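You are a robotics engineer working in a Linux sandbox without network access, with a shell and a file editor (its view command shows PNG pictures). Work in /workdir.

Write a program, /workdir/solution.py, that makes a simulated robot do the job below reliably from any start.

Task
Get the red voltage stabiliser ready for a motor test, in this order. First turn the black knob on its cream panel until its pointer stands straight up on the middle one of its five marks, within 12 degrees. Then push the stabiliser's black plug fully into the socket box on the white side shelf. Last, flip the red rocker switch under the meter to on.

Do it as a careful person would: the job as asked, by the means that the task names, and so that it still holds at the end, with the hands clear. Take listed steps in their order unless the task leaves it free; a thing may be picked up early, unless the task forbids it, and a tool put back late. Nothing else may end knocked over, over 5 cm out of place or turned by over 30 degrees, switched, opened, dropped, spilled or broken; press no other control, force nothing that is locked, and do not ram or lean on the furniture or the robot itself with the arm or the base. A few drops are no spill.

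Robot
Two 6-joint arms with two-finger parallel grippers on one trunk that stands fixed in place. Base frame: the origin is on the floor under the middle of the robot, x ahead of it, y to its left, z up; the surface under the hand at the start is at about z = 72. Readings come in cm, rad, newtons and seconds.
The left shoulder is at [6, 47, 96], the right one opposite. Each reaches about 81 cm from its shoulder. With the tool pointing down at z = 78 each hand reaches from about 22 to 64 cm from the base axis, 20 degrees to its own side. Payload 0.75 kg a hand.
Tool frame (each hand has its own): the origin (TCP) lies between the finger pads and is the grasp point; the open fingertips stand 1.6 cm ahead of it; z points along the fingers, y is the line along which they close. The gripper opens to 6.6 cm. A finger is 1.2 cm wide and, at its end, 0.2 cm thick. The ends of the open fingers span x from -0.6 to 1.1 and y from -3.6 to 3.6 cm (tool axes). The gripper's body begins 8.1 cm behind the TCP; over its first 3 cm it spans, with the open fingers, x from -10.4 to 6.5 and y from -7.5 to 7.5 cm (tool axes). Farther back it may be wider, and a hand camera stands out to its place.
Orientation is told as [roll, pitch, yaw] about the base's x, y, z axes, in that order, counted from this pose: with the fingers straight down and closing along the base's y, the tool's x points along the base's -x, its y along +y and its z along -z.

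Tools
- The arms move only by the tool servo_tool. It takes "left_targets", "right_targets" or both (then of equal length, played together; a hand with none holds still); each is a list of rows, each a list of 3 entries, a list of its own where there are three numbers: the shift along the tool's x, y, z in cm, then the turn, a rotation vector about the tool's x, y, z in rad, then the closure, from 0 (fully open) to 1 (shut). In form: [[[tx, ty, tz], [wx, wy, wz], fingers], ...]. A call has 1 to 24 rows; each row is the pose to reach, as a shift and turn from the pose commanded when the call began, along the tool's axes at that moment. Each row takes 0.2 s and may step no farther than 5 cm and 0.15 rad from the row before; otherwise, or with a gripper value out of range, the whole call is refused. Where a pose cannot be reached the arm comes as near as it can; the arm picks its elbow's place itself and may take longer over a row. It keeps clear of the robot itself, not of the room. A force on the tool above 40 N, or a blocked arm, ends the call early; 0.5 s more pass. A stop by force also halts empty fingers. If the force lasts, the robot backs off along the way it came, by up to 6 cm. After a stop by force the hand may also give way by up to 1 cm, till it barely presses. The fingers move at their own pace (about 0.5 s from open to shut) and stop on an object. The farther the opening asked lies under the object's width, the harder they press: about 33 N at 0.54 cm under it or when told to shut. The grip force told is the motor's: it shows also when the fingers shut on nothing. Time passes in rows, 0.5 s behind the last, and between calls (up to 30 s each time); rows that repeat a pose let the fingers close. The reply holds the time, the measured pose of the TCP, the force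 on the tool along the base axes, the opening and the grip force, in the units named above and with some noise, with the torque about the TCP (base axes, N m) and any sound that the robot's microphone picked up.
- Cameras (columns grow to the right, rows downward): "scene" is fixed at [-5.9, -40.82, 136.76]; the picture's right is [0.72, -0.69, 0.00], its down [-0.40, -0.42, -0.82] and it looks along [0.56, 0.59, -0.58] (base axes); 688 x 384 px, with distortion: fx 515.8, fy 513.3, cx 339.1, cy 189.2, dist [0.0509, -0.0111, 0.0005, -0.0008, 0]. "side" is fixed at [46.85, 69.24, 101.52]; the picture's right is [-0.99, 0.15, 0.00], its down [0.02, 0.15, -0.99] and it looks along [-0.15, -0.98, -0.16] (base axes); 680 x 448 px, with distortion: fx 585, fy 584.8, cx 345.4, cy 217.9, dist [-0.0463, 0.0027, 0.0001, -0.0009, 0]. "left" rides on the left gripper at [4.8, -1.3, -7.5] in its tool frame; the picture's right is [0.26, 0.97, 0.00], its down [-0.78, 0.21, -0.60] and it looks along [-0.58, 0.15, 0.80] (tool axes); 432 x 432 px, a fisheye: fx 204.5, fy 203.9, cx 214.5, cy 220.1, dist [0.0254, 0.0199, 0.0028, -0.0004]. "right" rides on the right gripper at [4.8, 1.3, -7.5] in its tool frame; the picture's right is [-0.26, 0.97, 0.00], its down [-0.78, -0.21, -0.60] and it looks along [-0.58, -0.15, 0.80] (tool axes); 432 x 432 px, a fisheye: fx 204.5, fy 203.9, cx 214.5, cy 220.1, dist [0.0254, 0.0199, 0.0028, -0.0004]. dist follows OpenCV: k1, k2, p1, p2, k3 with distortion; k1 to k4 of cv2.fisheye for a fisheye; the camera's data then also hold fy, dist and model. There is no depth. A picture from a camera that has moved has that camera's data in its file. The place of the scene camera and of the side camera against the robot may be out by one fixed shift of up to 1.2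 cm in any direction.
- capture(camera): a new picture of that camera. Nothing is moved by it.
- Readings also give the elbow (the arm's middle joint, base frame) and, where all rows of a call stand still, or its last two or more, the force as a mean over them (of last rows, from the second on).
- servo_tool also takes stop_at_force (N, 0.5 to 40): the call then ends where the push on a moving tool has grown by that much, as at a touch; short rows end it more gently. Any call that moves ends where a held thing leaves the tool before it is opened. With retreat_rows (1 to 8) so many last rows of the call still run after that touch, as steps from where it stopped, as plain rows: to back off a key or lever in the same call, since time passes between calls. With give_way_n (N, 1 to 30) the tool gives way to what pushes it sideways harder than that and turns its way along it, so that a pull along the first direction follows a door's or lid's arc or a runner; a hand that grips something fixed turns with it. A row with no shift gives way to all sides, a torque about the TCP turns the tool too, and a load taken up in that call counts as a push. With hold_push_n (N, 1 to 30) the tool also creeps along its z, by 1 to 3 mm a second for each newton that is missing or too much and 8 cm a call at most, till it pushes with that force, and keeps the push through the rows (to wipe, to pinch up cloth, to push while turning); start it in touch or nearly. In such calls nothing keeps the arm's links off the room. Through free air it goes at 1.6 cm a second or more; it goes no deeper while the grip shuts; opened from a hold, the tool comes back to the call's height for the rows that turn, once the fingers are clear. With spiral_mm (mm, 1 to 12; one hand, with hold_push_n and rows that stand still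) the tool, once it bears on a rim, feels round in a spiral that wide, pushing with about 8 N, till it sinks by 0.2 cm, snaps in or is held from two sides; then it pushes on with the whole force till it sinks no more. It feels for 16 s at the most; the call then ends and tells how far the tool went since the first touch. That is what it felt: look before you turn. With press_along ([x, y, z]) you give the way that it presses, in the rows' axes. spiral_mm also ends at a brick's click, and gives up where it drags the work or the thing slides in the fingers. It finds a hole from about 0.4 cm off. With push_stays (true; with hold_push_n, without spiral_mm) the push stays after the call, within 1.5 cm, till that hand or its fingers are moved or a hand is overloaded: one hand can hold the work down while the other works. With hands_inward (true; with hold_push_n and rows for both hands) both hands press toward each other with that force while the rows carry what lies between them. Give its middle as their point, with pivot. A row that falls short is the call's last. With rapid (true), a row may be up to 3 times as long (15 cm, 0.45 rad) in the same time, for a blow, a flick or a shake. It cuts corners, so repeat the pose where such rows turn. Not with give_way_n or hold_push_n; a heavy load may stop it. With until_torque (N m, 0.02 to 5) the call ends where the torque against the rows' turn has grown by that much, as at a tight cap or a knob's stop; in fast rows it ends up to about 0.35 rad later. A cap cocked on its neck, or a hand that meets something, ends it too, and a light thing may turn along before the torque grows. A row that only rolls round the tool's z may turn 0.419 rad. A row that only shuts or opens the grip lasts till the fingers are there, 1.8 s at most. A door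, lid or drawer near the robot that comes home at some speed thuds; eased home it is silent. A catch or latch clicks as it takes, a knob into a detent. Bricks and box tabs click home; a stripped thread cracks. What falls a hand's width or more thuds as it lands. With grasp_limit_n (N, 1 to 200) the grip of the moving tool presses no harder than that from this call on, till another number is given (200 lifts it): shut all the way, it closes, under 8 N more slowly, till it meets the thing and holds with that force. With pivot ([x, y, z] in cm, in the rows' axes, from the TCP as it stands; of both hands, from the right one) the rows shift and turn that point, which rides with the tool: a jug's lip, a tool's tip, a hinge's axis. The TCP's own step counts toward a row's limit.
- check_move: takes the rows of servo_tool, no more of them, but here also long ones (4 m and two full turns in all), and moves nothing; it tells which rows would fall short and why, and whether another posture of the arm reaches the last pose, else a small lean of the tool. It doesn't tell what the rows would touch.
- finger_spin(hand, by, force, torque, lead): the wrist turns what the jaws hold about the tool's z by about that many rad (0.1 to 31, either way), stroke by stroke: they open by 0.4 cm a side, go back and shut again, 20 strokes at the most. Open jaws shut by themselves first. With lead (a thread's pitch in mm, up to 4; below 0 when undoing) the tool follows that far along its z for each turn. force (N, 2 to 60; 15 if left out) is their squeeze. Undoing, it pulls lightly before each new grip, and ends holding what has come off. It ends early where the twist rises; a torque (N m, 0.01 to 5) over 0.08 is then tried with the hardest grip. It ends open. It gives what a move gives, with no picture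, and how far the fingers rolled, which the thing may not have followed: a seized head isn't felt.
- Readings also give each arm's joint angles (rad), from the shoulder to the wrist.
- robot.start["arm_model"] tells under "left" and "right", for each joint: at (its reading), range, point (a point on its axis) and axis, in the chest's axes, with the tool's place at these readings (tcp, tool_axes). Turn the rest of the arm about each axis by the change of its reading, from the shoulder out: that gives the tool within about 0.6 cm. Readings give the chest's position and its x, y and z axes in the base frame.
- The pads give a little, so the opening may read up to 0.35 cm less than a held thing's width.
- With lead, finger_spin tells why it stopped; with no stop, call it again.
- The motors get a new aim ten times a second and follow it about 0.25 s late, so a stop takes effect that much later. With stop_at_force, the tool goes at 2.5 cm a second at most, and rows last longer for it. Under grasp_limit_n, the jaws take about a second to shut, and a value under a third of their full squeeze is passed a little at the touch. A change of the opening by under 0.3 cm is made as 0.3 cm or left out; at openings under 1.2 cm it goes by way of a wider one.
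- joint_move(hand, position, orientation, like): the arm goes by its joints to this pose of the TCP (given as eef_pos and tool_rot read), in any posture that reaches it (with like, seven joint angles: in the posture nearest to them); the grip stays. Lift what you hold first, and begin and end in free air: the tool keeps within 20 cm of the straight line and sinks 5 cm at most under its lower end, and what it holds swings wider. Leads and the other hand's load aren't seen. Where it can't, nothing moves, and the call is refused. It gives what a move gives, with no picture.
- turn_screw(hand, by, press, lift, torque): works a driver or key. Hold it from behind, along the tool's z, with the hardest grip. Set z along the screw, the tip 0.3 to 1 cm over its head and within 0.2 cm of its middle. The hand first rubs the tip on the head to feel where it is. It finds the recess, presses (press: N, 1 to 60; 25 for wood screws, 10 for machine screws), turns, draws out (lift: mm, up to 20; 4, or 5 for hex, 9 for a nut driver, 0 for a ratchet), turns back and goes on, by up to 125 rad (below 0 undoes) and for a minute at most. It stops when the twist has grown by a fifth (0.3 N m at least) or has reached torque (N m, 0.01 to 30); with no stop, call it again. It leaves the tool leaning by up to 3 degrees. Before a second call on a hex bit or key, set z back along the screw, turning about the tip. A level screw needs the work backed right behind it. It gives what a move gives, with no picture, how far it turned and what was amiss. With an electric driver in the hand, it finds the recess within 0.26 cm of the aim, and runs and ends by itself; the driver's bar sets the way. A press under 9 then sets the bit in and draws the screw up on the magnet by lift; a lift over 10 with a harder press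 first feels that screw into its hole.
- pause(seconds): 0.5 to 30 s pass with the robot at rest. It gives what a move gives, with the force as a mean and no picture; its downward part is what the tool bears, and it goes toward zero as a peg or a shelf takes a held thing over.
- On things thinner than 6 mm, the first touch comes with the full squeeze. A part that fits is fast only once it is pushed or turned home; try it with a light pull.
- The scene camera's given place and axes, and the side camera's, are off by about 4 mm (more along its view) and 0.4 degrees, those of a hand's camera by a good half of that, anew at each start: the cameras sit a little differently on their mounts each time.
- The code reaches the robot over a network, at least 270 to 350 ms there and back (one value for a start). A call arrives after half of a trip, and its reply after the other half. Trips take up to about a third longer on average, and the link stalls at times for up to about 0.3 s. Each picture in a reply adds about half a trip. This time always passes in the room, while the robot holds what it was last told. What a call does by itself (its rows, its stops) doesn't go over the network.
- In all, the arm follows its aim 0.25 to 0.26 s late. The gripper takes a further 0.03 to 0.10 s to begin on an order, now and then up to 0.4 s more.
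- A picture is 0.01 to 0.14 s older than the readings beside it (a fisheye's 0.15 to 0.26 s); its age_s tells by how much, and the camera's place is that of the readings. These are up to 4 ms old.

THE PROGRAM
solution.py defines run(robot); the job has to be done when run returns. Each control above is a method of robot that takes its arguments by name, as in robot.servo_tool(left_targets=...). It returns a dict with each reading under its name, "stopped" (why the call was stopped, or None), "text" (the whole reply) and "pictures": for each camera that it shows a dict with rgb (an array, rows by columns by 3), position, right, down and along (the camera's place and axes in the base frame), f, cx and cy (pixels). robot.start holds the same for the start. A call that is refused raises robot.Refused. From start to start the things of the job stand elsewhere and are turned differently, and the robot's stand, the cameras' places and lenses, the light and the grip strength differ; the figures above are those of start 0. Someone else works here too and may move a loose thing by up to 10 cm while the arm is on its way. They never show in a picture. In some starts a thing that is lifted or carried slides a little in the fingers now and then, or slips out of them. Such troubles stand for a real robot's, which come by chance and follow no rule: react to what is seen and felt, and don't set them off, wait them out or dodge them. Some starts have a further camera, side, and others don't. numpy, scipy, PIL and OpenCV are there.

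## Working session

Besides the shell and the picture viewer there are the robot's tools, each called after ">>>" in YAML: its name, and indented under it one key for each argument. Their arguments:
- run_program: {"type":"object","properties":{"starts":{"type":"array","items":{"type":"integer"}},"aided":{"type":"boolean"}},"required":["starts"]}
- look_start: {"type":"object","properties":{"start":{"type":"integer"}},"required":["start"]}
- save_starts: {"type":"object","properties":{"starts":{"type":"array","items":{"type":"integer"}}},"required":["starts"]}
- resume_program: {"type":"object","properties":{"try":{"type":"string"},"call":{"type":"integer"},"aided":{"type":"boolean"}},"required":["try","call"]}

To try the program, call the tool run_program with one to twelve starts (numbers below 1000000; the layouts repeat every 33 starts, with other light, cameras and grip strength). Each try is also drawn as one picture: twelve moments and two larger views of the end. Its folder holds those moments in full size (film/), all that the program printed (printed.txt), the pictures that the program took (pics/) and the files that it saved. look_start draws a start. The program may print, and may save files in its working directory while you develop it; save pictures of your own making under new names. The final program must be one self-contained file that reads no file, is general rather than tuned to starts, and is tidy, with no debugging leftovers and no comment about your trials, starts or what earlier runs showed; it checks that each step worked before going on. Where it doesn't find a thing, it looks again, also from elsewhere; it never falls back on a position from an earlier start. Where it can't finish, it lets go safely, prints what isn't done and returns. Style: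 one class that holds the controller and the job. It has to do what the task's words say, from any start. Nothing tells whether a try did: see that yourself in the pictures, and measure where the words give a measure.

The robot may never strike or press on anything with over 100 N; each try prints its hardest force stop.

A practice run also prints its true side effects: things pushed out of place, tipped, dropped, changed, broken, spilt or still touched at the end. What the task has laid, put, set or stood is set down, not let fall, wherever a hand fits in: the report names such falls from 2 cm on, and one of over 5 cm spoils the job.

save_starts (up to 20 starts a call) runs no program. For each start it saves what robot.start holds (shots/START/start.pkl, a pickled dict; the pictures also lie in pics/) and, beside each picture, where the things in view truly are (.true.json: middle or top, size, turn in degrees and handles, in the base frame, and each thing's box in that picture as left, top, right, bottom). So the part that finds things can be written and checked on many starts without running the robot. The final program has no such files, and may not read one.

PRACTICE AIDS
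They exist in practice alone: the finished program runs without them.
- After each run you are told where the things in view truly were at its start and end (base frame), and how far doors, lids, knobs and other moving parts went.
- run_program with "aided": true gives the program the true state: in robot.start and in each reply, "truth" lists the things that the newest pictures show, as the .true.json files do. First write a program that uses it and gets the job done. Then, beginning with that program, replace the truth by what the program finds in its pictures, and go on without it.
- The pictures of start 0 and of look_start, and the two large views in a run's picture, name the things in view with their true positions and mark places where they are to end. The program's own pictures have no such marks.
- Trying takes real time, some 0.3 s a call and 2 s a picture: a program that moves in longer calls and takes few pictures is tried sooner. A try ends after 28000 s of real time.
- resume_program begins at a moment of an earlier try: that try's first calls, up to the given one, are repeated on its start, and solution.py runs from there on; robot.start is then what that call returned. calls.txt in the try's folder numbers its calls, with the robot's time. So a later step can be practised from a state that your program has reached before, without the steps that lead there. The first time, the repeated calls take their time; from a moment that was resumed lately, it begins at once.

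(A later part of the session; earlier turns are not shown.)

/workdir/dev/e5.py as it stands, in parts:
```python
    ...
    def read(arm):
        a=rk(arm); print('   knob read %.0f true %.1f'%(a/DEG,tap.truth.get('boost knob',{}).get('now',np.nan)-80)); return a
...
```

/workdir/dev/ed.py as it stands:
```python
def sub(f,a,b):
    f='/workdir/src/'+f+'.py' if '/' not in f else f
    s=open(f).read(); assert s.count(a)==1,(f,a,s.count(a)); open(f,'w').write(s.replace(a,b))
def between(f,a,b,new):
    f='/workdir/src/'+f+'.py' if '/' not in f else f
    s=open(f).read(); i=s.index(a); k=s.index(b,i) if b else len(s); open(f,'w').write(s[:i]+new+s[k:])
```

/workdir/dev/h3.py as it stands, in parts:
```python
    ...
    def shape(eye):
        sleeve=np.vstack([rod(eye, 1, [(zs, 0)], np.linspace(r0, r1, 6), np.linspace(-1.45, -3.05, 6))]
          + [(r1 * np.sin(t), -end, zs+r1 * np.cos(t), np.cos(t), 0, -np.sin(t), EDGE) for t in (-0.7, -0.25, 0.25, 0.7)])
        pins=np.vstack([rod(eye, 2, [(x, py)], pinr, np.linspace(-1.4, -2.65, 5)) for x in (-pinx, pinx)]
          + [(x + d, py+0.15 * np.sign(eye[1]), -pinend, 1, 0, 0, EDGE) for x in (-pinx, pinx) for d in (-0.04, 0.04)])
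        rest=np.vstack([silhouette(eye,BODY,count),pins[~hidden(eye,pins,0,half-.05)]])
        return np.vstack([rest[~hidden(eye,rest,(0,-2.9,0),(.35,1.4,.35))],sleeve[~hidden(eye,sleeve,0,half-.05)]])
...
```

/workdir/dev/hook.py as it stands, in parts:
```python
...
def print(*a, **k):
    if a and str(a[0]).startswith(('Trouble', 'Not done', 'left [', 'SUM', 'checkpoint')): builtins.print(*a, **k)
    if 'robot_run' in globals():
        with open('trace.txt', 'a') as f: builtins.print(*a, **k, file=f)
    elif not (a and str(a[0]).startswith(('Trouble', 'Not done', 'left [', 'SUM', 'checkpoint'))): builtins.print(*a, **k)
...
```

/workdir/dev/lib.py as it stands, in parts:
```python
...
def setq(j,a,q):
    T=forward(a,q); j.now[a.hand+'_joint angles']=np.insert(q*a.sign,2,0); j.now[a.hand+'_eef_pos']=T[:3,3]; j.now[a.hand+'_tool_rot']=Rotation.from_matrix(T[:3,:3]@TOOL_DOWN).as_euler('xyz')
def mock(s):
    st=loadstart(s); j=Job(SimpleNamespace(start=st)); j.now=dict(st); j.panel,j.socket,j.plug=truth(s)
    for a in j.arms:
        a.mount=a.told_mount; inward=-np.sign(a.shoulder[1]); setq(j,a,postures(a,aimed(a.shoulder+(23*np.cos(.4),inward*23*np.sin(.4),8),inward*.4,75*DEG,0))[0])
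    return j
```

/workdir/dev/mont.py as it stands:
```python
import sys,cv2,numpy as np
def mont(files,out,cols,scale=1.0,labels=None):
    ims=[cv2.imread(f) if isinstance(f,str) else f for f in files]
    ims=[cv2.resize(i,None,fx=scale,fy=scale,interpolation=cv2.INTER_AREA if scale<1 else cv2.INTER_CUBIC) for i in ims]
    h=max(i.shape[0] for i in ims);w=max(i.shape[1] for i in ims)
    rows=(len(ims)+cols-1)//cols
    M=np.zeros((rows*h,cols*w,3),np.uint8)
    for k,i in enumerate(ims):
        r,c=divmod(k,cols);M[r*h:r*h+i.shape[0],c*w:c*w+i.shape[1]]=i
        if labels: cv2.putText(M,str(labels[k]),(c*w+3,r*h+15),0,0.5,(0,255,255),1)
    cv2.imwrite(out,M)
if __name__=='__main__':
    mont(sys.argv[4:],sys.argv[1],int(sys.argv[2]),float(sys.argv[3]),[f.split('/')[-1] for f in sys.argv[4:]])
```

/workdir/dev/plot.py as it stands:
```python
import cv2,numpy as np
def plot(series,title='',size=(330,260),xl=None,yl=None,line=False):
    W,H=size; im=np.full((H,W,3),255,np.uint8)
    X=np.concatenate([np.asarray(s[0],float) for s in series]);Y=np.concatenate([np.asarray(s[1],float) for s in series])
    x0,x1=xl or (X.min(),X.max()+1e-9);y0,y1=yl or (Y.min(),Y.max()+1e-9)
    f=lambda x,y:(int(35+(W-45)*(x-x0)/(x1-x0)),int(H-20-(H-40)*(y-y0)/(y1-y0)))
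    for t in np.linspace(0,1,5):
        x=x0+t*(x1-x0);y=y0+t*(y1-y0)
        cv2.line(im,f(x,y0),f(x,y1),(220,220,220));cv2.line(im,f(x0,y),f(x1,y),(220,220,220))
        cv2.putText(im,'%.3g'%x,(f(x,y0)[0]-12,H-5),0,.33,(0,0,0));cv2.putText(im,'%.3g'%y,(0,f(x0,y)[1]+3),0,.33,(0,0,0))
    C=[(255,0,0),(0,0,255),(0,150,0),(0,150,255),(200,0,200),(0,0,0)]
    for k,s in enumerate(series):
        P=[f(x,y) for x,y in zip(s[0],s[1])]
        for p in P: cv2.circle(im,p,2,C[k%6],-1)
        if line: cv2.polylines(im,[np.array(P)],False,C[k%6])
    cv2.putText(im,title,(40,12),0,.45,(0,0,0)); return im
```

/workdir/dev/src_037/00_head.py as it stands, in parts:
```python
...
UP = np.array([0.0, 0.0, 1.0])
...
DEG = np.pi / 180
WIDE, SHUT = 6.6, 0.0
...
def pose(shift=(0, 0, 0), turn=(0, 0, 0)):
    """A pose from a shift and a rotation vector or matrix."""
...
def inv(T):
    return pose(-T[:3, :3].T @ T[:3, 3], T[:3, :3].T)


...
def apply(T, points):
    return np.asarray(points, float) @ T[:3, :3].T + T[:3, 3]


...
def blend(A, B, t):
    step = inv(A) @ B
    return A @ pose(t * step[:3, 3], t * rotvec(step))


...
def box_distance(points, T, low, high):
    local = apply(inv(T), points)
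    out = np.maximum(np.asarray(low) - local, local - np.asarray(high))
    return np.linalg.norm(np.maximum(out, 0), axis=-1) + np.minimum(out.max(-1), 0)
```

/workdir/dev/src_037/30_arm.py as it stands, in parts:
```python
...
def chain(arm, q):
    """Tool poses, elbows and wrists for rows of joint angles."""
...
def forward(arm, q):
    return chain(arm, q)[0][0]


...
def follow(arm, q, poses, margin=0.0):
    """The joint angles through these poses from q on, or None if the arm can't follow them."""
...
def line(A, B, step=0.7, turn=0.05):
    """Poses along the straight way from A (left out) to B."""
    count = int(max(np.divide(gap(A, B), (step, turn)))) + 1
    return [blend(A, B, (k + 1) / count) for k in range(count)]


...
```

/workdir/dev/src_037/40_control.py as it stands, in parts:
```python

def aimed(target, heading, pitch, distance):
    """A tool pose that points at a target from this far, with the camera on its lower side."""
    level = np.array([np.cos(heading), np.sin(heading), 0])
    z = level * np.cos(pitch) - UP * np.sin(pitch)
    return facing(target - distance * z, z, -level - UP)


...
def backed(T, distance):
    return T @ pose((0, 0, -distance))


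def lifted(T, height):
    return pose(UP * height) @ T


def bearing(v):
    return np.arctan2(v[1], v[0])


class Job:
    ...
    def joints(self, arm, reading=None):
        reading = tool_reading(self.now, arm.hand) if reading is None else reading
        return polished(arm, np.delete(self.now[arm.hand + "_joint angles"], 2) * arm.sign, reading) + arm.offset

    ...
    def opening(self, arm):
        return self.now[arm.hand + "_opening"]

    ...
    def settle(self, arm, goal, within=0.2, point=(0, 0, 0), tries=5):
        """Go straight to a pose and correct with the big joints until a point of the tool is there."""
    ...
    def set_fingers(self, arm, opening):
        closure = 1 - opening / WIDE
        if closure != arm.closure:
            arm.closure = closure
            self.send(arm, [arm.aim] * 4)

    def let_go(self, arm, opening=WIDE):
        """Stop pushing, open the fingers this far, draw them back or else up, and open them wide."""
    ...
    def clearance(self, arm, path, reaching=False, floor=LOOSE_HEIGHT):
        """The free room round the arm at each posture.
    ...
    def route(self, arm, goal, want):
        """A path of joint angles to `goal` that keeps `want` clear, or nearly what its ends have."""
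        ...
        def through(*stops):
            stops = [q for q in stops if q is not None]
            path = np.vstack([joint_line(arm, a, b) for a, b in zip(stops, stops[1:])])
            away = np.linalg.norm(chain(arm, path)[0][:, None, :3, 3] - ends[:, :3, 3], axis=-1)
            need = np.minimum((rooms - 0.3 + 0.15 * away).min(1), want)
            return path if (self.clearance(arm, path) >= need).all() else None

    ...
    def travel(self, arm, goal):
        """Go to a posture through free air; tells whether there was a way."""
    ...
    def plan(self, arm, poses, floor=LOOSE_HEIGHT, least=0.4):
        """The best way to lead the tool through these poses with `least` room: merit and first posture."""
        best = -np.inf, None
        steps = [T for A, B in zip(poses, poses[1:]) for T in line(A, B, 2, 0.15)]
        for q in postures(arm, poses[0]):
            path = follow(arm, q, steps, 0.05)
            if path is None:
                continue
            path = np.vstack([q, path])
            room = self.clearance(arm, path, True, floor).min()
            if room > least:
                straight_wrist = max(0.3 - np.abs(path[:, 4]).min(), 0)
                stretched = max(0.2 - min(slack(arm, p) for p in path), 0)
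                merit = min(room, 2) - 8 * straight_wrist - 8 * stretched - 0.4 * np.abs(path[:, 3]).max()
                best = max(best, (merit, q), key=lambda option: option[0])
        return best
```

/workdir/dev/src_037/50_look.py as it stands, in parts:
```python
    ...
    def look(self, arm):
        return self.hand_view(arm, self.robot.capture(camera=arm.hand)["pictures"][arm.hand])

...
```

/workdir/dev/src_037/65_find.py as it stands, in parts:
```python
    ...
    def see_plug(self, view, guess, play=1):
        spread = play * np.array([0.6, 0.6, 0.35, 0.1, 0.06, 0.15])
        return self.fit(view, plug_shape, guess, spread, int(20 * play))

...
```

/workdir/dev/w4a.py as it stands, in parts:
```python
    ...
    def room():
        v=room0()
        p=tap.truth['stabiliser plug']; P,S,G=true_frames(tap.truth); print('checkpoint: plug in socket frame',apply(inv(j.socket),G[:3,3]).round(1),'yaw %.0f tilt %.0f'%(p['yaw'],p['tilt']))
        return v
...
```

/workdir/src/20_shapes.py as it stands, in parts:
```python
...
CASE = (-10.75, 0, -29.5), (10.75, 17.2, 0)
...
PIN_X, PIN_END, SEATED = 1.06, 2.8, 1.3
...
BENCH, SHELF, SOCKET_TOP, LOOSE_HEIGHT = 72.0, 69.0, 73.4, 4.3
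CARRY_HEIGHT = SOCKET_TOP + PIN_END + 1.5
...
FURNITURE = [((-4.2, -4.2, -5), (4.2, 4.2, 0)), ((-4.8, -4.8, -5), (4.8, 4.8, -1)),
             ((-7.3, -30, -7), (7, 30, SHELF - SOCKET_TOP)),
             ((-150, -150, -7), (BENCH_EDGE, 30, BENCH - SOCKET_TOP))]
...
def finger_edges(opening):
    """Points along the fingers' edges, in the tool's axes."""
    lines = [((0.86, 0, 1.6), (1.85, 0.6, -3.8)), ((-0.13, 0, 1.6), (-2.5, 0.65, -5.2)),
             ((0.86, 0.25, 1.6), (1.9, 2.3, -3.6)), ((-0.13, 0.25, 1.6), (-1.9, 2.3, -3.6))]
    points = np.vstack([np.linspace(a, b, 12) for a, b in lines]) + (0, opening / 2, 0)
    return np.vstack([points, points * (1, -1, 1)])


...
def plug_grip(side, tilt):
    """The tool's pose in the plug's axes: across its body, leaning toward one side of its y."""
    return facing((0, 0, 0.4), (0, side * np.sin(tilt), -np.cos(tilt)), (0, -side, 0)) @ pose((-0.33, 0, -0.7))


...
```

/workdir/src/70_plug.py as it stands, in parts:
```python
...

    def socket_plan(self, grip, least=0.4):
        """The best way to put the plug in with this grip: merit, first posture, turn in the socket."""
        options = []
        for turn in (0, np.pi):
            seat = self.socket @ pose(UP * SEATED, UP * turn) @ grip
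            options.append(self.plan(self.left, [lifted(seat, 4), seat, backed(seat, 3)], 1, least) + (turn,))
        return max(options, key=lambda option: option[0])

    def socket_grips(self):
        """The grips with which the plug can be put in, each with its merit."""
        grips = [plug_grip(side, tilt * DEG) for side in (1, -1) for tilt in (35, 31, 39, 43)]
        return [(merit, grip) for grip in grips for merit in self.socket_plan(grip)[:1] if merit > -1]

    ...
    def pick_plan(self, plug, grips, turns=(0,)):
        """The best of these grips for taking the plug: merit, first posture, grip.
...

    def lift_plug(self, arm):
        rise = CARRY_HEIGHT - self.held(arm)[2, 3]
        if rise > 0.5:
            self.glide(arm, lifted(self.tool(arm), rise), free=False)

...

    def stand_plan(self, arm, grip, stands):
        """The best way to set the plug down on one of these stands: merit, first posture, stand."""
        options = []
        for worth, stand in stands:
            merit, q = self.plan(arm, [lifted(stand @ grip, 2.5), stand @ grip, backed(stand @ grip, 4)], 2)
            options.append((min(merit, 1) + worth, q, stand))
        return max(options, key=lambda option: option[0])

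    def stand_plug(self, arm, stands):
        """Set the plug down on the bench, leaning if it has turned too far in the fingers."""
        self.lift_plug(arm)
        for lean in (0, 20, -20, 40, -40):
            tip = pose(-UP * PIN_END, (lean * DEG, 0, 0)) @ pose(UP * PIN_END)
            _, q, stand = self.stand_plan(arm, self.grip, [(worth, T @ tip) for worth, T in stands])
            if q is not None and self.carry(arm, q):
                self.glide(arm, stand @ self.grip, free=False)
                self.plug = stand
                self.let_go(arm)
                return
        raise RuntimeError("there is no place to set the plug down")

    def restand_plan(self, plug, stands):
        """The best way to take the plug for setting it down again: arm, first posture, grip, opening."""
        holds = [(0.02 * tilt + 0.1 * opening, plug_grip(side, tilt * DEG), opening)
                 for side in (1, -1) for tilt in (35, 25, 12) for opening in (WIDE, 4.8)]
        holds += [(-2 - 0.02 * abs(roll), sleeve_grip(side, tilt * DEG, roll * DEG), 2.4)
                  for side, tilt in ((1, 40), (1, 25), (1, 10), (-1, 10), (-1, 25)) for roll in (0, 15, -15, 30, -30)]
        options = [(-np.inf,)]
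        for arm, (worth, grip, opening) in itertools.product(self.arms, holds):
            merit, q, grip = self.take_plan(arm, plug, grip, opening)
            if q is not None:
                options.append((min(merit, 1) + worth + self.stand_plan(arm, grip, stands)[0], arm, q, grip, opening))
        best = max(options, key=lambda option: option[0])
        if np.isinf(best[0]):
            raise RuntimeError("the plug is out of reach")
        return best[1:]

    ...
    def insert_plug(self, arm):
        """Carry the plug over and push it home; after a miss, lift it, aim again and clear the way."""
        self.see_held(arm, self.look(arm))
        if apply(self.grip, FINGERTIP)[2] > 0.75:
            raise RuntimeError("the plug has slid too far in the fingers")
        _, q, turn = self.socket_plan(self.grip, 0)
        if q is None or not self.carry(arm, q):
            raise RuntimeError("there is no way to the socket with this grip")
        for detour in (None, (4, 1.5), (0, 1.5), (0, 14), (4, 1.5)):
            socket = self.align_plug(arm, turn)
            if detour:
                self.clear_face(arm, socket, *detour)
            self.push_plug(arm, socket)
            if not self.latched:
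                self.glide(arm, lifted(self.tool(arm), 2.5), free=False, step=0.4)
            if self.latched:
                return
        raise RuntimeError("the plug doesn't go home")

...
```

```bash
cd /workdir && python - <<'EOF'
import cv2,numpy as np
ims=[cv2.imread(f'runs/040_start17/pics/000_{n}.png') for n in ('scene','side')]
ims=[cv2.resize(i,None,fx=1.5,fy=1.5,interpolation=cv2.INTER_CUBIC) for i in ims]
W=max(i.shape[1] for i in ims); ims=[np.pad(i,((0,0),(0,W-i.shape[1]),(0,0))) for i in ims]
cv2.imwrite('dev/m.png',np.vstack(ims))
EOF
```

```text
(no output)
```

View /workdir/dev/m.png

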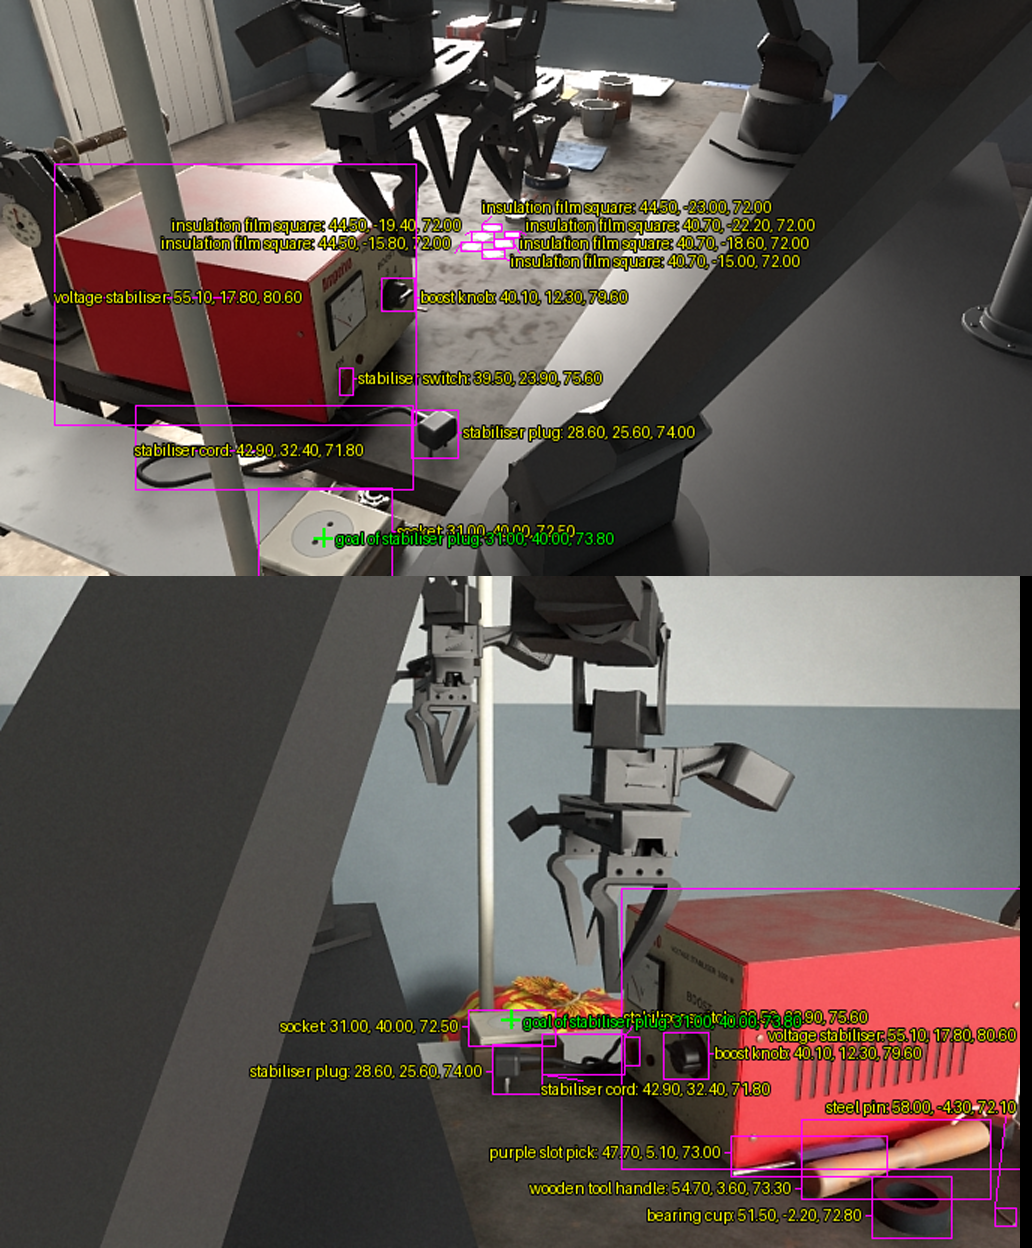

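```bash
cd /workdir && cat > dev/i4.py <<'EOF'
exec(open('dev/lib.py').read())
for s in (map(int,sys.argv[1:]) if sys.argv[1:] else range(33)):
    j=mock(s); a=j.left
    m,q,g=j.pick_plan(j.plug,j.socket_grips(),(0,9,-9))
    if q is None: print(s,'none'); continue
    T=j.plug@g; p=follow(a,q,line(forward(a,q),T)+line(T,lifted(T,2.9))); q1=p[-1]
    setq(j,a,q1); a.holding=3.3; a.calibrated=True; j.grip=g
    ms,q2,turn=j.socket_plan(g,0)
    path = follow(a, q1, line(forward(a,q1), forward(a, q2), 1.5, 0.08), 0.03)
    why='straight' if path is not None and np.abs(path[-1]-q2).max()<=.1 and j.clearance(a,path,floor=0).min()>=.5 else 'TRAVEL(%s)'%('nofollow' if path is None else 'branch' if np.abs(path[-1]-q2).max()>.1 else 'clear %.1f'%j.clearance(a,path,floor=0).min())
    if why!='straight': path=j.route(a,q2,2.5)
    if path is None: print(s,why,'no route'); continue
    P=chain(a,path)[0]@inv(g)
    yaw=np.unwrap([bearing(U[:3,0]) for U in P])/DEG
    print('%2d %4.1f az %4.0f -> %4.0f'%(s,m,bearing(T[:3,2])/DEG,bearing(forward(a,q2)[:3,2])/DEG),q1[3:].round(1),q2[3:].round(1),why,'zmax %.0f tiltmax %.0f yaw %.0f'%(P[:,2,3].max(),np.arccos(P[:,2,2].min().clip(-1,1))/DEG,yaw[-1]-yaw[0]),'minbend %.2f'%np.abs(path[:,4]).min(), 'cl %.1f'%j.clearance(a,path,floor=0).min())
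EOF
python dev/i4.py
```

```text
 0  1.8 az  -28 ->  -36 [ 1.1  0.4 -1.5] [ 0.1  0.4 -0.1] straight zmax 79 tiltmax 0 yaw -7 minbend 0.28 cl 1.8
 1  1.5 az  -65 ->  -45 [-0.2  0.4  0.4] [-0.3  0.3  0.4] straight zmax 79 tiltmax 0 yaw 19 minbend 0.34 cl 1.3
 2  1.4 az  -29 ->   -0 [ 1.2  0.4 -1.8] [ 1.3  0.5 -1.9] straight zmax 79 tiltmax 0 yaw 27 minbend 0.45 cl 1.9
3 none
 4  2.2 az -100 ->  -45 [-1.1  0.6  1.9] [-0.2  0.4  0.3] straight zmax 79 tiltmax 0 yaw 51 minbend 0.35 cl 1.9
 5  1.3 az  -68 ->  -45 [-0.1  0.6  0.2] [-0.3  0.3  0.4] straight zmax 79 tiltmax 0 yaw 22 minbend 0.34 cl 1.3
 6  1.7 az  -95 ->  -45 [-0.8  0.7  1.3] [-0.6  0.3  0.8] straight zmax 79 tiltmax 0 yaw 47 minbend 0.30 cl 1.9
 7  1.4 az -122 ->  -45 [-0.8  0.9  1.7] [-0.3  0.3  0.4] straight zmax 79 tiltmax 0 yaw 73 minbend 0.34 cl 1.3
 8  1.5 az  -45 ->  -45 [ 0.2  0.4 -0.4] [-0.3  0.3  0.4] straight zmax 79 tiltmax 0 yaw -0 minbend 0.33 cl 1.3
 9  2.2 az  -69 ->  -45 [-0.3  0.4  0.4] [-0.2  0.4  0.3] straight zmax 79 tiltmax 0 yaw 23 minbend 0.35 cl 1.9
10  1.5 az  -73 ->  -45 [-0.5  0.4  0.8] [-0.3  0.3  0.4] straight zmax 79 tiltmax 0 yaw 26 minbend 0.34 cl 1.3
11  1.4 az   21 ->  -45 [ 0.7  1.2 -1.9] [-0.3  0.3  0.4] straight zmax 79 tiltmax 0 yaw -62 minbend 0.30 cl 1.3
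12  1.0 az  -68 ->  -45 [-0.2  0.3  0.3] [-0.2  0.5  0.3] straight zmax 79 tiltmax 0 yaw 22 minbend 0.33 cl 0.7
13  2.1 az -135 ->  -45 [-0.8  1.1  1.9] [-0.4  0.4  0.5] straight zmax 79 tiltmax 0 yaw 86 minbend 0.43 cl 1.9
14  1.0 az  -49 ->  -45 [ 0.3  0.6 -0.5] [-0.1  0.3  0.1] straight zmax 79 tiltmax 0 yaw 4 minbend 0.32 cl 1.3
15  1.7 az  -75 ->  -45 [-0.9  0.3  1.2] [-0.6  0.3  0.8] straight zmax 79 tiltmax 0 yaw 28 minbend 0.29 cl 1.9
16  1.4 az -126 ->  -45 [-0.8  1.   2. ] [-0.3  0.3  0.4] straight zmax 79 tiltmax 0 yaw 76 minbend 0.34 cl 1.3
17 none
18  1.5 az  -76 ->  -45 [-0.3  0.4  0.5] [-0.3  0.3  0.4] straight zmax 79 tiltmax 0 yaw 29 minbend 0.31 cl 1.3
19  1.9 az -117 ->   -0 [-0.9  0.8  1.8] [ 1.3  0.5 -1.9] TRAVEL(nofollow) zmax 89 tiltmax 28 yaw 117 minbend 0.48 cl 1.7
20  1.4 az  -81 ->  -45 [-0.4  0.5  0.6] [-0.3  0.3  0.4] straight zmax 79 tiltmax 0 yaw 34 minbend 0.34 cl 1.3
21  2.1 az  -95 ->  -45 [-1.2  0.4  1.7] [-0.2  0.4  0.3] straight zmax 79 tiltmax 0 yaw 48 minbend 0.32 cl 1.9
22  1.5 az  -64 ->  -45 [-0.8  0.3  1.1] [-0.4  0.4  0.6] straight zmax 79 tiltmax 0 yaw 17 minbend 0.28 cl 1.3
23  0.8 az    6 ->  -54 [ 0.7  1.1 -1.6] [-0.5  0.4  0.8] TRAVEL(clear 0.2) zmax 83 tiltmax 19 yaw -60 minbend 0.42 cl 0.2
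24  2.0 az -140 ->  -36 [-0.7  1.2  2. ] [ 0.1  0.4 -0.1] straight zmax 79 tiltmax 0 yaw 99 minbend 0.32 cl 1.9
25  2.1 az -106 ->  -45 [-1.   0.7  1.8] [-0.1  0.3  0.1] straight zmax 79 tiltmax 0 yaw 57 minbend 0.32 cl 1.9
26  1.4 az  -92 ->  -45 [-0.7  0.5  1.1] [-0.3  0.3  0.4] straight zmax 79 tiltmax 0 yaw 44 minbend 0.34 cl 1.3
27  1.7 az   20 ->  -45 [ 0.7  1.1 -2. ] [-0.1  0.5  0.1] straight zmax 79 tiltmax 0 yaw -61 minbend 0.42 cl 1.3
28  1.4 az  -88 ->  -45 [-0.7  0.5  1.1] [-0.3  0.3  0.4] straight zmax 79 tiltmax 0 yaw 40 minbend 0.34 cl 1.3
29  0.4 az  -22 ->  -54 [ 0.7  0.8 -1.3] [-0.7  0.3  1. ] straight zmax 79 tiltmax 0 yaw -30 minbend 0.20 cl 0.8
30  1.5 az  -48 ->  -45 [ 0.2  0.4 -0.3] [-0.3  0.3  0.4] straight zmax 79 tiltmax 0 yaw 3 minbend 0.32 cl 1.3
31  1.2 az  -25 ->  -45 [ 1.   0.5 -1.6] [-0.3  0.3  0.4] straight zmax 79 tiltmax 0 yaw -19 minbend 0.23 cl 1.3
32  0.9 az    4 ->  -45 [ 0.7  1.  -1.7] [-0.3  0.5  0.4] straight zmax 79 tiltmax 0 yaw -47 minbend 0.39 cl 0.7
```

```bash
cd /workdir && cp -r src dev/src_039 && python - <<'EOF'
exec(open('dev/ed.py').read())
sub('src/30_arm.py','''def aimed(target''','''def gentle(arm, path, grip):
    """Whether a held plug stays low and upright along a path, so that its cord isn't pulled or wound up."""
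    plugs = chain(arm, path)[0] @ inv(grip)
    upright, height = plugs[:, 2, 2], plugs[:, 2, 3]
    return upright.min() > upright[[0, -1]].min() - 0.3 and height.max() < height[[0, -1]].max() + 12


def best(options):
    """Of tuples that begin with a merit, the one with the highest."""
    return max(options, key=lambda option: option[0])


def handiest(arm, start, grip, ways):
    """Of these ways (merit, first posture, ...), the best to carry a held plug to from the posture `start`."""
    options = [(merit - 0.2 * np.abs(q - start).max(), q, more) for merit, q, more in ways
               if q is not None and gentle(arm, np.linspace(start, q, 15), grip)]
    return best(options + [(-np.inf, None, None)])


def aimed(target''')
sub('src/40_control.py','''            return path if (self.clearance(arm, path) >= need).all() else None''','''            if arm.holding and not gentle(arm, np.vstack([start, path]), self.grip):
                return None
            return path if (self.clearance(arm, path) >= need).all() else None''')
sub('src/40_control.py','''        best = -np.inf, None
''','''        options = [(-np.inf, None)]
''')
sub('src/40_control.py','''                best = max(best, (merit, q), key=lambda option: option[0])
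        return best''','''                options.append((merit, q))
        return best(options)''')
between('src/70_plug.py','    def socket_plan','    def lift_plug','''    def socket_ways(self, grip, least=0.4):
        """The ways to put the plug in with this grip: merit, first posture, turn in the socket."""
        ways = []
        for turn in (0, np.pi):
            seat = self.socket @ pose(UP * SEATED, UP * turn) @ grip
            ways.append(self.plan(self.left, [lifted(seat, 4), seat, backed(seat, 3)], 1, least) + (turn,))
        return ways

    def socket_grips(self):
        """The grips with which the plug can be put in, each with its ways to do that."""
        grips = [plug_grip(side, tilt * DEG) for side in (1, -1) for tilt in (35, 31, 39, 43)]
        return [(grip, ways) for grip in grips for ways in [self.socket_ways(grip)] if best(ways)[0] > -1]

    def take_plan(self, arm, plug, grip, opening):
        """The way to take the plug with this grip, or with one a little higher if that has no room.

        The hand comes along its fingers or else from above. Gives the merit, the first posture and the grip.
        """
        solids = [(self.panel, *CASE)] + [(self.socket, *box) for box in FURNITURE]
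        floor, rise = np.clip(plug[2, 3] - BENCH, 0, 3), max(CARRY_HEIGHT - plug[2, 3], 1.5)
        for higher in (0, 0.3, 0.55) if opening > 4 else (0,):
            tool, options = plug @ lifted(grip, higher), []
            for cost, first in ((0, backed(tool, 5)), (0.3, lifted(tool, 5))):
                fingers = np.vstack([apply(blend(tool, first, part), finger_edges(opening)) for part in (0, 0.2, 0.4)])
                if min(box_distance(fingers, *solid).min() for solid in solids) > 0.15:
                    merit, q = self.plan(arm, [first, tool, lifted(tool, rise)], floor)
                    options.append((merit - higher - cost, q, lifted(grip, higher)))
            if options:
                return best(options)
        return -np.inf, None, grip

    def pick_plan(self, plug, grips, turns=(0,)):
        """The best of these grips for taking the plug to the socket: merit, first posture, grip.

        The hand may come askew by one of these turns; the shutting fingers then turn the plug.
        """
        options = [(-np.inf, None, None)]
        for (grip, ways), turn in itertools.product(grips, turns):
            merit, q, grip = self.take_plan(self.left, plug, pose(turn=UP * turn * DEG) @ grip, WIDE)
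            if q is not None:
                worth = handiest(self.left, q, grip, ways)[0]
                options.append((min(merit, worth) + 0.2 * (merit + worth) - 0.04 * abs(turn), q, grip))
        return best(options)

    def take_plug(self, arm, plug, q, grip, opening=WIDE):
        """Go to the plug, looking at it on the way, shut the fingers on it and lift it."""
        if not self.travel(arm, q):
            raise RuntimeError("there is no way to the plug")
        away = forward(arm, q)[:3, 3] - apply(plug, grip[:3, 3])
        for part in (0.46, 0):
            plug, fit = self.see_plug(self.look(arm), plug)
            if fit < 0.48:
                raise RuntimeError("the plug isn't where it was")
            if not part:
                self.set_fingers(arm, opening)
            self.settle(arm, pose(part * away) @ plug @ grip, 0.25)
        self.set_fingers(arm, SHUT)
        if abs(self.opening(arm) - (3.3 if opening > 4 else 0.9)) > 0.5:
            self.let_go(arm, opening)
            raise RuntimeError("the fingers missed the plug")
        arm.holding, self.grip = self.opening(arm), inv(plug) @ self.tool(arm)
        self.lift_plug(arm)

''')
between('src/70_plug.py','    def stand_plan','    def stand_plug','''    def stand_plan(self, arm, start, grip, stands):
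        """The best way from the posture `start` to set the plug on one of these stands: merit, posture, stand."""
        ways = []
        for worth, stand in stands:
            merit, q = self.plan(arm, [lifted(stand @ grip, 2.5), stand @ grip, backed(stand @ grip, 4)], 2)
            ways.append((min(merit, 1) + worth, q, stand))
        return handiest(arm, start, grip, ways)

''')
sub('src/70_plug.py','''self.stand_plan(arm, self.grip, [(worth, T @ tip) for worth, T in stands])''','''self.stand_plan(arm, self.joints(arm), self.grip, [(worth, T @ tip) for worth, T in stands])''')
sub('src/70_plug.py','''self.stand_plan(arm, grip, stands)[0], arm, q, grip, opening))
        best = max(options, key=lambda option: option[0])
        if np.isinf(best[0]):
            raise RuntimeError("the plug is out of reach")
        return best[1:]''','''self.stand_plan(arm, q, grip, stands)[0], arm, q, grip, opening))
        if np.isinf(best(options)[0]):
            raise RuntimeError("the plug is out of reach")
        return best(options)[1:]''')
sub('src/70_plug.py','''self.socket_plan(self.grip, 0)''','''handiest(arm, self.joints(arm), self.grip, self.socket_ways(self.grip, 0))''')
EOF
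grep -n "key=lambda option\|best" src/*.py; cat dev/ed.py
```

```text
src/10_vision.py:127:    Gives the best few as (score, guess, the pixel to which the guess's origin has slid).
src/10_vision.py:168:    best = (strength * middle ** 0.25 * np.exp(-0.7 * (steps / reach) ** 2)).argmax(1)
src/10_vision.py:169:    a, b, c, strength = [v[np.arange(len(best)), best] for v in (before, middle, after, strength)]
src/10_vision.py:170:    return steps[best] + np.clip(0.25 * (c - a) / np.maximum(2 * b - a - c, 1e-6), -0.3, 0.3), strength
src/10_vision.py:203:    best = refine(view, shape, guess, spread)
src/10_vision.py:211:            best = max(best, fit, key=lambda f: f[1] * min(f[2] + 0.4, 1))
src/10_vision.py:212:        centre = best[0]
src/10_vision.py:213:    return best
src/20_shapes.py:174:        best = places[score(places).argmax()]
src/20_shapes.py:175:        places = np.vstack([best, best + scale * random.normal(size=(200, 3)) * (3, 3, 0.1)])
src/20_shapes.py:176:    return upright_panel(*best)
src/20_shapes.py:182:    `region` tells which world points come into question. Gives (fit, pose) pairs, best first.
src/40_control.py:249:        """The best way to lead the tool through these poses with `least` room: merit and first posture."""
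src/40_control.py:250:        best = -np.inf, None
src/40_control.py:262:                best = max(best, (merit, q), key=lambda option: option[0])
src/40_control.py:263:        return best
src/60_knob.py:5:        """The best way to turn the knob clockwise: merit, first posture, pitch and middle roll."""
src/60_knob.py:11:        return max(options, key=lambda option: option[0])
src/65_find.py:36:        return max(options, key=lambda option: option[0])
src/65_find.py:57:        """Take the plug's pose from the first sure sighting, or else from the best one."""
src/65_find.py:58:        best, plug = 1.0, None
src/65_find.py:60:            if score > best:
src/65_find.py:61:                best, plug = score, T
src/65_find.py:62:            if best > 1.2:
src/70_plug.py:5:        """The best way to put the plug in with this grip: merit, first posture, turn in the socket."""
src/70_plug.py:10:        return max(options, key=lambda option: option[0])
src/70_plug.py:33:        """The best of these grips for taking the plug: merit, first posture, grip.
src/70_plug.py:41:        return max(options, key=lambda option: option[0])
src/70_plug.py:76:        Gives the best ones, each with its worth: less near the edge, over which the cord may pull it.
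src/70_plug.py:91:        """The best way to set the plug down on one of these stands: merit, first posture, stand."""
src/70_plug.py:96:        return max(options, key=lambda option: option[0])
src/70_plug.py:112:        """The best way to take the plug for setting it down again: arm, first posture, grip, opening."""
src/70_plug.py:122:        best = max(options, key=lambda option: option[0])
src/70_plug.py:123:        if np.isinf(best[0]):
src/70_plug.py:125:        return best[1:]
src/80_switch.py:5:        """The best way to press the rocker: merit, first posture, the tool's pitch and heading."""
src/80_switch.py:11:        return max(options, key=lambda option: option[0])
def sub(f,a,b):
    f='/workdir/src/'+f+'.py' if '/' not in f else f
    s=open(f).read(); assert s.count(a)==1,(f,a,s.count(a)); open(f,'w').write(s.replace(a,b))
def between(f,a,b,new):
    f='/workdir/src/'+f+'.py' if '/' not in f else f
    s=open(f).read(); i=s.index(a); k=s.index(b,i) if b else len(s); open(f,'w').write(s[:i]+new+s[k:])Traceback (most recent call last):
  File "<stdin>", line 2, in <module>
  File "<string>", line 3, in sub
AssertionError: ('src/30_arm.py', 'def aimed(target', 0)
```

```bash
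cd /workdir && grep -n "def aimed" src/* && python - <<'EOF'
exec(open('dev/ed.py').read())
sub('src/40_control.py','''def aimed(target''','''def gentle(arm, path, grip):
    """Whether a held plug stays low and upright along a path, so that its cord isn't pulled or wound up."""
    plugs = chain(arm, path)[0] @ inv(grip)
    upright, height = plugs[:, 2, 2], plugs[:, 2, 3]
    return upright.min() > upright[[0, -1]].min() - 0.3 and height.max() < height[[0, -1]].max() + 12


def best_of(options):
    """Of tuples that begin with a merit, the one with the highest."""
    return max(options, key=lambda option: option[0])


def handiest(arm, start, grip, ways):
    """Of these ways (merit, first posture, detail), the best to carry the plug to from the posture `start`."""
    options = [(merit - 0.2 * np.abs(q - start).max(), q, detail) for merit, q, detail in ways
               if q is not None and gentle(arm, np.linspace(start, q, 15), grip)]
    return best_of(options + [(-np.inf, None, None)])


def aimed(target''')
sub('src/40_control.py','''            return path if (self.clearance(arm, path) >= need).all() else None''','''            if arm.holding and not gentle(arm, np.vstack([start, path]), self.grip):
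                return None
            return path if (self.clearance(arm, path) >= need).all() else None''')
sub('src/40_control.py','''        best = -np.inf, None
''','''        options = [(-np.inf, None)]
''')
sub('src/40_control.py','''                best = max(best, (merit, q), key=lambda option: option[0])
        return best''','''                options.append((merit, q))
        return best_of(options)''')
between('src/70_plug.py','    def socket_plan','    def lift_plug','''    def socket_ways(self, grip, least=0.4):
        """The ways to put the plug in with this grip: merit, first posture, turn in the socket."""
        ways = []
        for turn in (0, np.pi):
            seat = self.socket @ pose(UP * SEATED, UP * turn) @ grip
            ways.append(self.plan(self.left, [lifted(seat, 4), seat, backed(seat, 3)], 1, least) + (turn,))
        return ways

    def socket_grips(self):
        """The grips with which the plug can be put in, each with its ways to do that."""
        grips = [plug_grip(side, tilt * DEG) for side in (1, -1) for tilt in (35, 31, 39, 43)]
        return [(grip, ways) for grip in grips for ways in [self.socket_ways(grip)] if best_of(ways)[0] > -1]

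    def take_plan(self, arm, plug, grip, opening):
        """The way to take the plug with this grip, or with one a little higher if that has no room.

        The hand comes along its fingers or else from above. Gives the merit, the first posture and the grip.
        """
        solids = [(self.panel, *CASE)] + [(self.socket, *box) for box in FURNITURE]
        floor, rise = np.clip(plug[2, 3] - BENCH, 0, 3), max(CARRY_HEIGHT - plug[2, 3], 1.5)
        for higher in (0, 0.3, 0.55) if opening > 4 else (0,):
            tool, options = plug @ lifted(grip, higher), []
            for cost, first in ((0, backed(tool, 5)), (0.3, lifted(tool, 5))):
                fingers = np.vstack([apply(blend(tool, first, part), finger_edges(opening)) for part in (0, 0.2, 0.4)])
                if min(box_distance(fingers, *solid).min() for solid in solids) > 0.15:
                    merit, q = self.plan(arm, [first, tool, lifted(tool, rise)], floor)
                    options.append((merit - higher - cost, q, lifted(grip, higher)))
            if options:
                return best_of(options)
        return -np.inf, None, grip

    def pick_plan(self, plug, grips, turns=(0,)):
        """The best of these grips for taking the plug to the socket: merit, first posture, grip.

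        The hand may come askew by one of these turns; the shutting fingers then turn the plug.
        """
        options = [(-np.inf, None, None)]
        for (grip, ways), turn in itertools.product(grips, turns):
            merit, q, grip = self.take_plan(self.left, plug, pose(turn=UP * turn * DEG) @ grip, WIDE)
            if q is not None:
                worth = handiest(self.left, q, grip, ways)[0]
                options.append((min(merit, worth) + 0.2 * (merit + worth) - 0.04 * abs(turn), q, grip))
        return best_of(options)

    def take_plug(self, arm, plug, q, grip, opening=WIDE):
        """Go to the plug, looking at it on the way, shut the fingers on it and lift it."""
        if not self.travel(arm, q):
            raise RuntimeError("there is no way to the plug")
        away = forward(arm, q)[:3, 3] - apply(plug, grip[:3, 3])
        for part in (0.46, 0):
            plug, fit = self.see_plug(self.look(arm), plug)
            if fit < 0.48:
                raise RuntimeError("the plug isn't where it was")
            if not part:
                self.set_fingers(arm, opening)
            self.settle(arm, pose(part * away) @ plug @ grip, 0.25)
        self.set_fingers(arm, SHUT)
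        if abs(self.opening(arm) - (3.3 if opening > 4 else 0.9)) > 0.5:
            self.let_go(arm, opening)
            raise RuntimeError("the fingers missed the plug")
        arm.holding, self.grip = self.opening(arm), inv(plug) @ self.tool(arm)
        self.lift_plug(arm)

''')
between('src/70_plug.py','    def stand_plan','    def stand_plug','''    def stand_plan(self, arm, start, grip, stands):
        """The best way from the posture `start` to set the plug on one of these stands: merit, posture, stand."""
        ways = []
        for worth, stand in stands:
            merit, q = self.plan(arm, [lifted(stand @ grip, 2.5), stand @ grip, backed(stand @ grip, 4)], 2)
            ways.append((min(merit, 1) + worth, q, stand))
        return handiest(arm, start, grip, ways)

''')
sub('src/70_plug.py','''self.stand_plan(arm, self.grip, [(worth, T @ tip) for worth, T in stands])''','''self.stand_plan(arm, self.joints(arm), self.grip, [(worth, T @ tip) for worth, T in stands])''')
sub('src/70_plug.py','''self.stand_plan(arm, grip, stands)[0], arm, q, grip, opening))
        best = max(options, key=lambda option: option[0])
        if np.isinf(best[0]):
            raise RuntimeError("the plug is out of reach")
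        return best[1:]''','''self.stand_plan(arm, q, grip, stands)[0], arm, q, grip, opening))
        if np.isinf(best_of(options)[0]):
            raise RuntimeError("the plug is out of reach")
        return best_of(options)[1:]''')
sub('src/70_plug.py','''self.socket_plan(self.grip, 0)''','''handiest(arm, self.joints(arm), self.grip, self.socket_ways(self.grip, 0))''')
for f in ('60_knob','65_find','80_switch'): sub(f,'max(options, key=lambda option: option[0])','best_of(options)')
s=open('dev/i4.py').read().replace("j.socket_plan(g,0)","handiest(a,q1,g,j.socket_ways(g,0))").replace("'%2d %4.1f az %4.0f -> %4.0f'%(s,m,","'%2d %4.1f %s tilt %.0f side %d az %4.0f -> %4.0f'%(s,m,'up  ' if abs(forward(a,q)[2,3]-T[2,3]-5)<.01 else 'back',np.arccos(-g[2,2])/DEG,np.sign(g[1,2]),")
open('dev/i4.py','w').write(s)
EOF
python dev/i4.py
```

```text
src/40_control.py:3:def aimed(target, heading, pitch, distance):
 0  1.5 back tilt 39 side 1 az  -28 ->  -36 [ 1.1  0.4 -1.5] [ 0.1  0.4 -0.1] straight zmax 79 tiltmax 0 yaw -7 minbend 0.28 cl 1.8
 1  1.4 back tilt 35 side 1 az  -65 ->  -45 [-0.2  0.4  0.4] [-0.3  0.3  0.4] straight zmax 79 tiltmax 0 yaw 19 minbend 0.34 cl 1.3
 2  1.6 up   tilt 39 side -1 az  -29 ->   -0 [ 1.2  0.4 -1.8] [ 1.3  0.5 -1.9] straight zmax 79 tiltmax 0 yaw 27 minbend 0.45 cl 1.9
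3 none
 4  2.0 back tilt 39 side -1 az -100 ->  -45 [-1.1  0.6  1.9] [-0.2  0.4  0.3] straight zmax 79 tiltmax 0 yaw 51 minbend 0.35 cl 1.9
 5  1.2 back tilt 35 side 1 az  -68 ->  -45 [-0.1  0.6  0.2] [-0.3  0.3  0.4] straight zmax 79 tiltmax 0 yaw 22 minbend 0.34 cl 1.3
 6  1.5 back tilt 39 side 1 az  -95 ->  -45 [-0.8  0.7  1.3] [-0.6  0.3  0.8] straight zmax 79 tiltmax 0 yaw 47 minbend 0.30 cl 1.9
 7  1.1 back tilt 35 side 1 az -122 ->  -45 [-0.8  0.9  1.7] [-0.3  0.3  0.4] straight zmax 79 tiltmax 0 yaw 73 minbend 0.34 cl 1.3
 8  1.3 back tilt 35 side 1 az  -45 ->  -45 [ 0.2  0.4 -0.4] [-0.3  0.3  0.4] straight zmax 79 tiltmax 0 yaw -0 minbend 0.33 cl 1.3
 9  2.2 back tilt 39 side 1 az  -69 ->  -45 [-0.3  0.4  0.4] [-0.2  0.4  0.3] straight zmax 79 tiltmax 0 yaw 23 minbend 0.35 cl 1.9
10  1.3 back tilt 35 side -1 az  -73 ->  -45 [-0.5  0.4  0.8] [-0.3  0.3  0.4] straight zmax 79 tiltmax 0 yaw 26 minbend 0.34 cl 1.3
11  0.9 back tilt 35 side -1 az   21 ->  -45 [ 0.7  1.2 -1.9] [-0.3  0.3  0.4] straight zmax 79 tiltmax 0 yaw -62 minbend 0.30 cl 1.3
12  1.0 back tilt 35 side 1 az  -68 ->  -45 [-0.3  0.2  0.4] [-0.3  0.3  0.4] straight zmax 79 tiltmax 0 yaw 22 minbend 0.21 cl 1.3
13  1.8 back tilt 39 side 1 az -135 ->  -45 [-0.8  1.1  1.9] [-0.4  0.4  0.5] straight zmax 79 tiltmax 0 yaw 86 minbend 0.43 cl 1.9
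14  0.8 back tilt 35 side 1 az  -49 ->  -45 [ 0.3  0.6 -0.5] [-0.1  0.3  0.1] straight zmax 79 tiltmax 0 yaw 4 minbend 0.32 cl 1.3
15  1.6 back tilt 35 side -1 az  -75 ->  -45 [-0.6  0.4  0.9] [-0.4  0.4  0.6] straight zmax 79 tiltmax 0 yaw 28 minbend 0.36 cl 1.3
16  1.1 back tilt 35 side 1 az -126 ->  -45 [-0.8  1.   2. ] [-0.3  0.3  0.4] straight zmax 79 tiltmax 0 yaw 76 minbend 0.34 cl 1.3
17 -0.2 up   tilt 31 side 1 az  165 ->   -0 [-0.2  1.2  2.9] [-0.9 -0.3  0.4] TRAVEL(nofollow) zmax 84 tiltmax 12 yaw 190 minbend 0.01 cl 0.7
18  1.4 back tilt 35 side -1 az  -76 ->  -45 [-0.3  0.4  0.5] [-0.3  0.3  0.4] straight zmax 79 tiltmax 0 yaw 29 minbend 0.31 cl 1.3
19  1.6 back tilt 43 side 1 az -117 ->   -0 [-1.1  0.8  1.9] [-1.6 -0.5  1. ] TRAVEL(nofollow) zmax 82 tiltmax 2 yaw 111 minbend 0.01 cl 2.2
20  1.3 back tilt 35 side -1 az  -81 ->  -45 [-0.4  0.5  0.6] [-0.3  0.3  0.4] straight zmax 79 tiltmax 0 yaw 34 minbend 0.34 cl 1.3
21  2.0 back tilt 39 side -1 az  -95 ->  -45 [-1.2  0.4  1.7] [-0.2  0.4  0.3] straight zmax 79 tiltmax 0 yaw 48 minbend 0.32 cl 1.9
22  1.4 back tilt 35 side -1 az  -64 ->  -45 [-0.8  0.3  1.1] [-0.4  0.4  0.6] straight zmax 79 tiltmax 0 yaw 17 minbend 0.28 cl 1.3
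23  0.4 back tilt 35 side 1 az    6 ->  -54 [ 0.7  1.1 -1.6] [-0.5  0.4  0.8] TRAVEL(clear 0.2) zmax 83 tiltmax 19 yaw -60 minbend 0.42 cl 0.2
24  1.9 back tilt 39 side 1 az -149 ->  -45 [-0.7  1.3  2.1] [-0.2  0.4  0.3] straight zmax 79 tiltmax 0 yaw 99 minbend 0.38 cl 1.9
25  1.7 back tilt 39 side 1 az -106 ->  -45 [-1.   0.7  1.8] [-0.1  0.3  0.1] straight zmax 79 tiltmax 0 yaw 57 minbend 0.32 cl 1.9
26  1.2 back tilt 35 side 1 az  -92 ->  -45 [-0.7  0.5  1.1] [-0.3  0.3  0.4] straight zmax 79 tiltmax 0 yaw 44 minbend 0.34 cl 1.3
27  1.6 up   tilt 39 side -1 az   20 ->  -45 [ 0.8  1.1 -2. ] [-0.1  0.3  0.1] straight zmax 79 tiltmax 0 yaw -61 minbend 0.31 cl 1.8
28  1.2 back tilt 35 side -1 az  -88 ->  -45 [-0.7  0.5  1.1] [-0.3  0.3  0.4] straight zmax 79 tiltmax 0 yaw 40 minbend 0.34 cl 1.3
29  0.0 back tilt 39 side 1 az  -22 ->  -54 [ 0.7  0.8 -1.3] [-0.7  0.3  1. ] straight zmax 79 tiltmax 0 yaw -30 minbend 0.20 cl 0.8
30  1.3 back tilt 35 side 1 az  -48 ->  -45 [ 0.2  0.4 -0.3] [-0.3  0.3  0.4] straight zmax 79 tiltmax 0 yaw 3 minbend 0.32 cl 1.3
31  0.9 up   tilt 35 side -1 az  -25 ->  -45 [ 1.   0.5 -1.6] [-0.3  0.3  0.4] straight zmax 79 tiltmax 0 yaw -19 minbend 0.23 cl 1.3
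32  1.1 up   tilt 35 side -1 az    4 ->  -45 [ 0.7  1.  -1.8] [-0.4  0.4  0.6] straight zmax 79 tiltmax 0 yaw -47 minbend 0.28 cl 1.3
```

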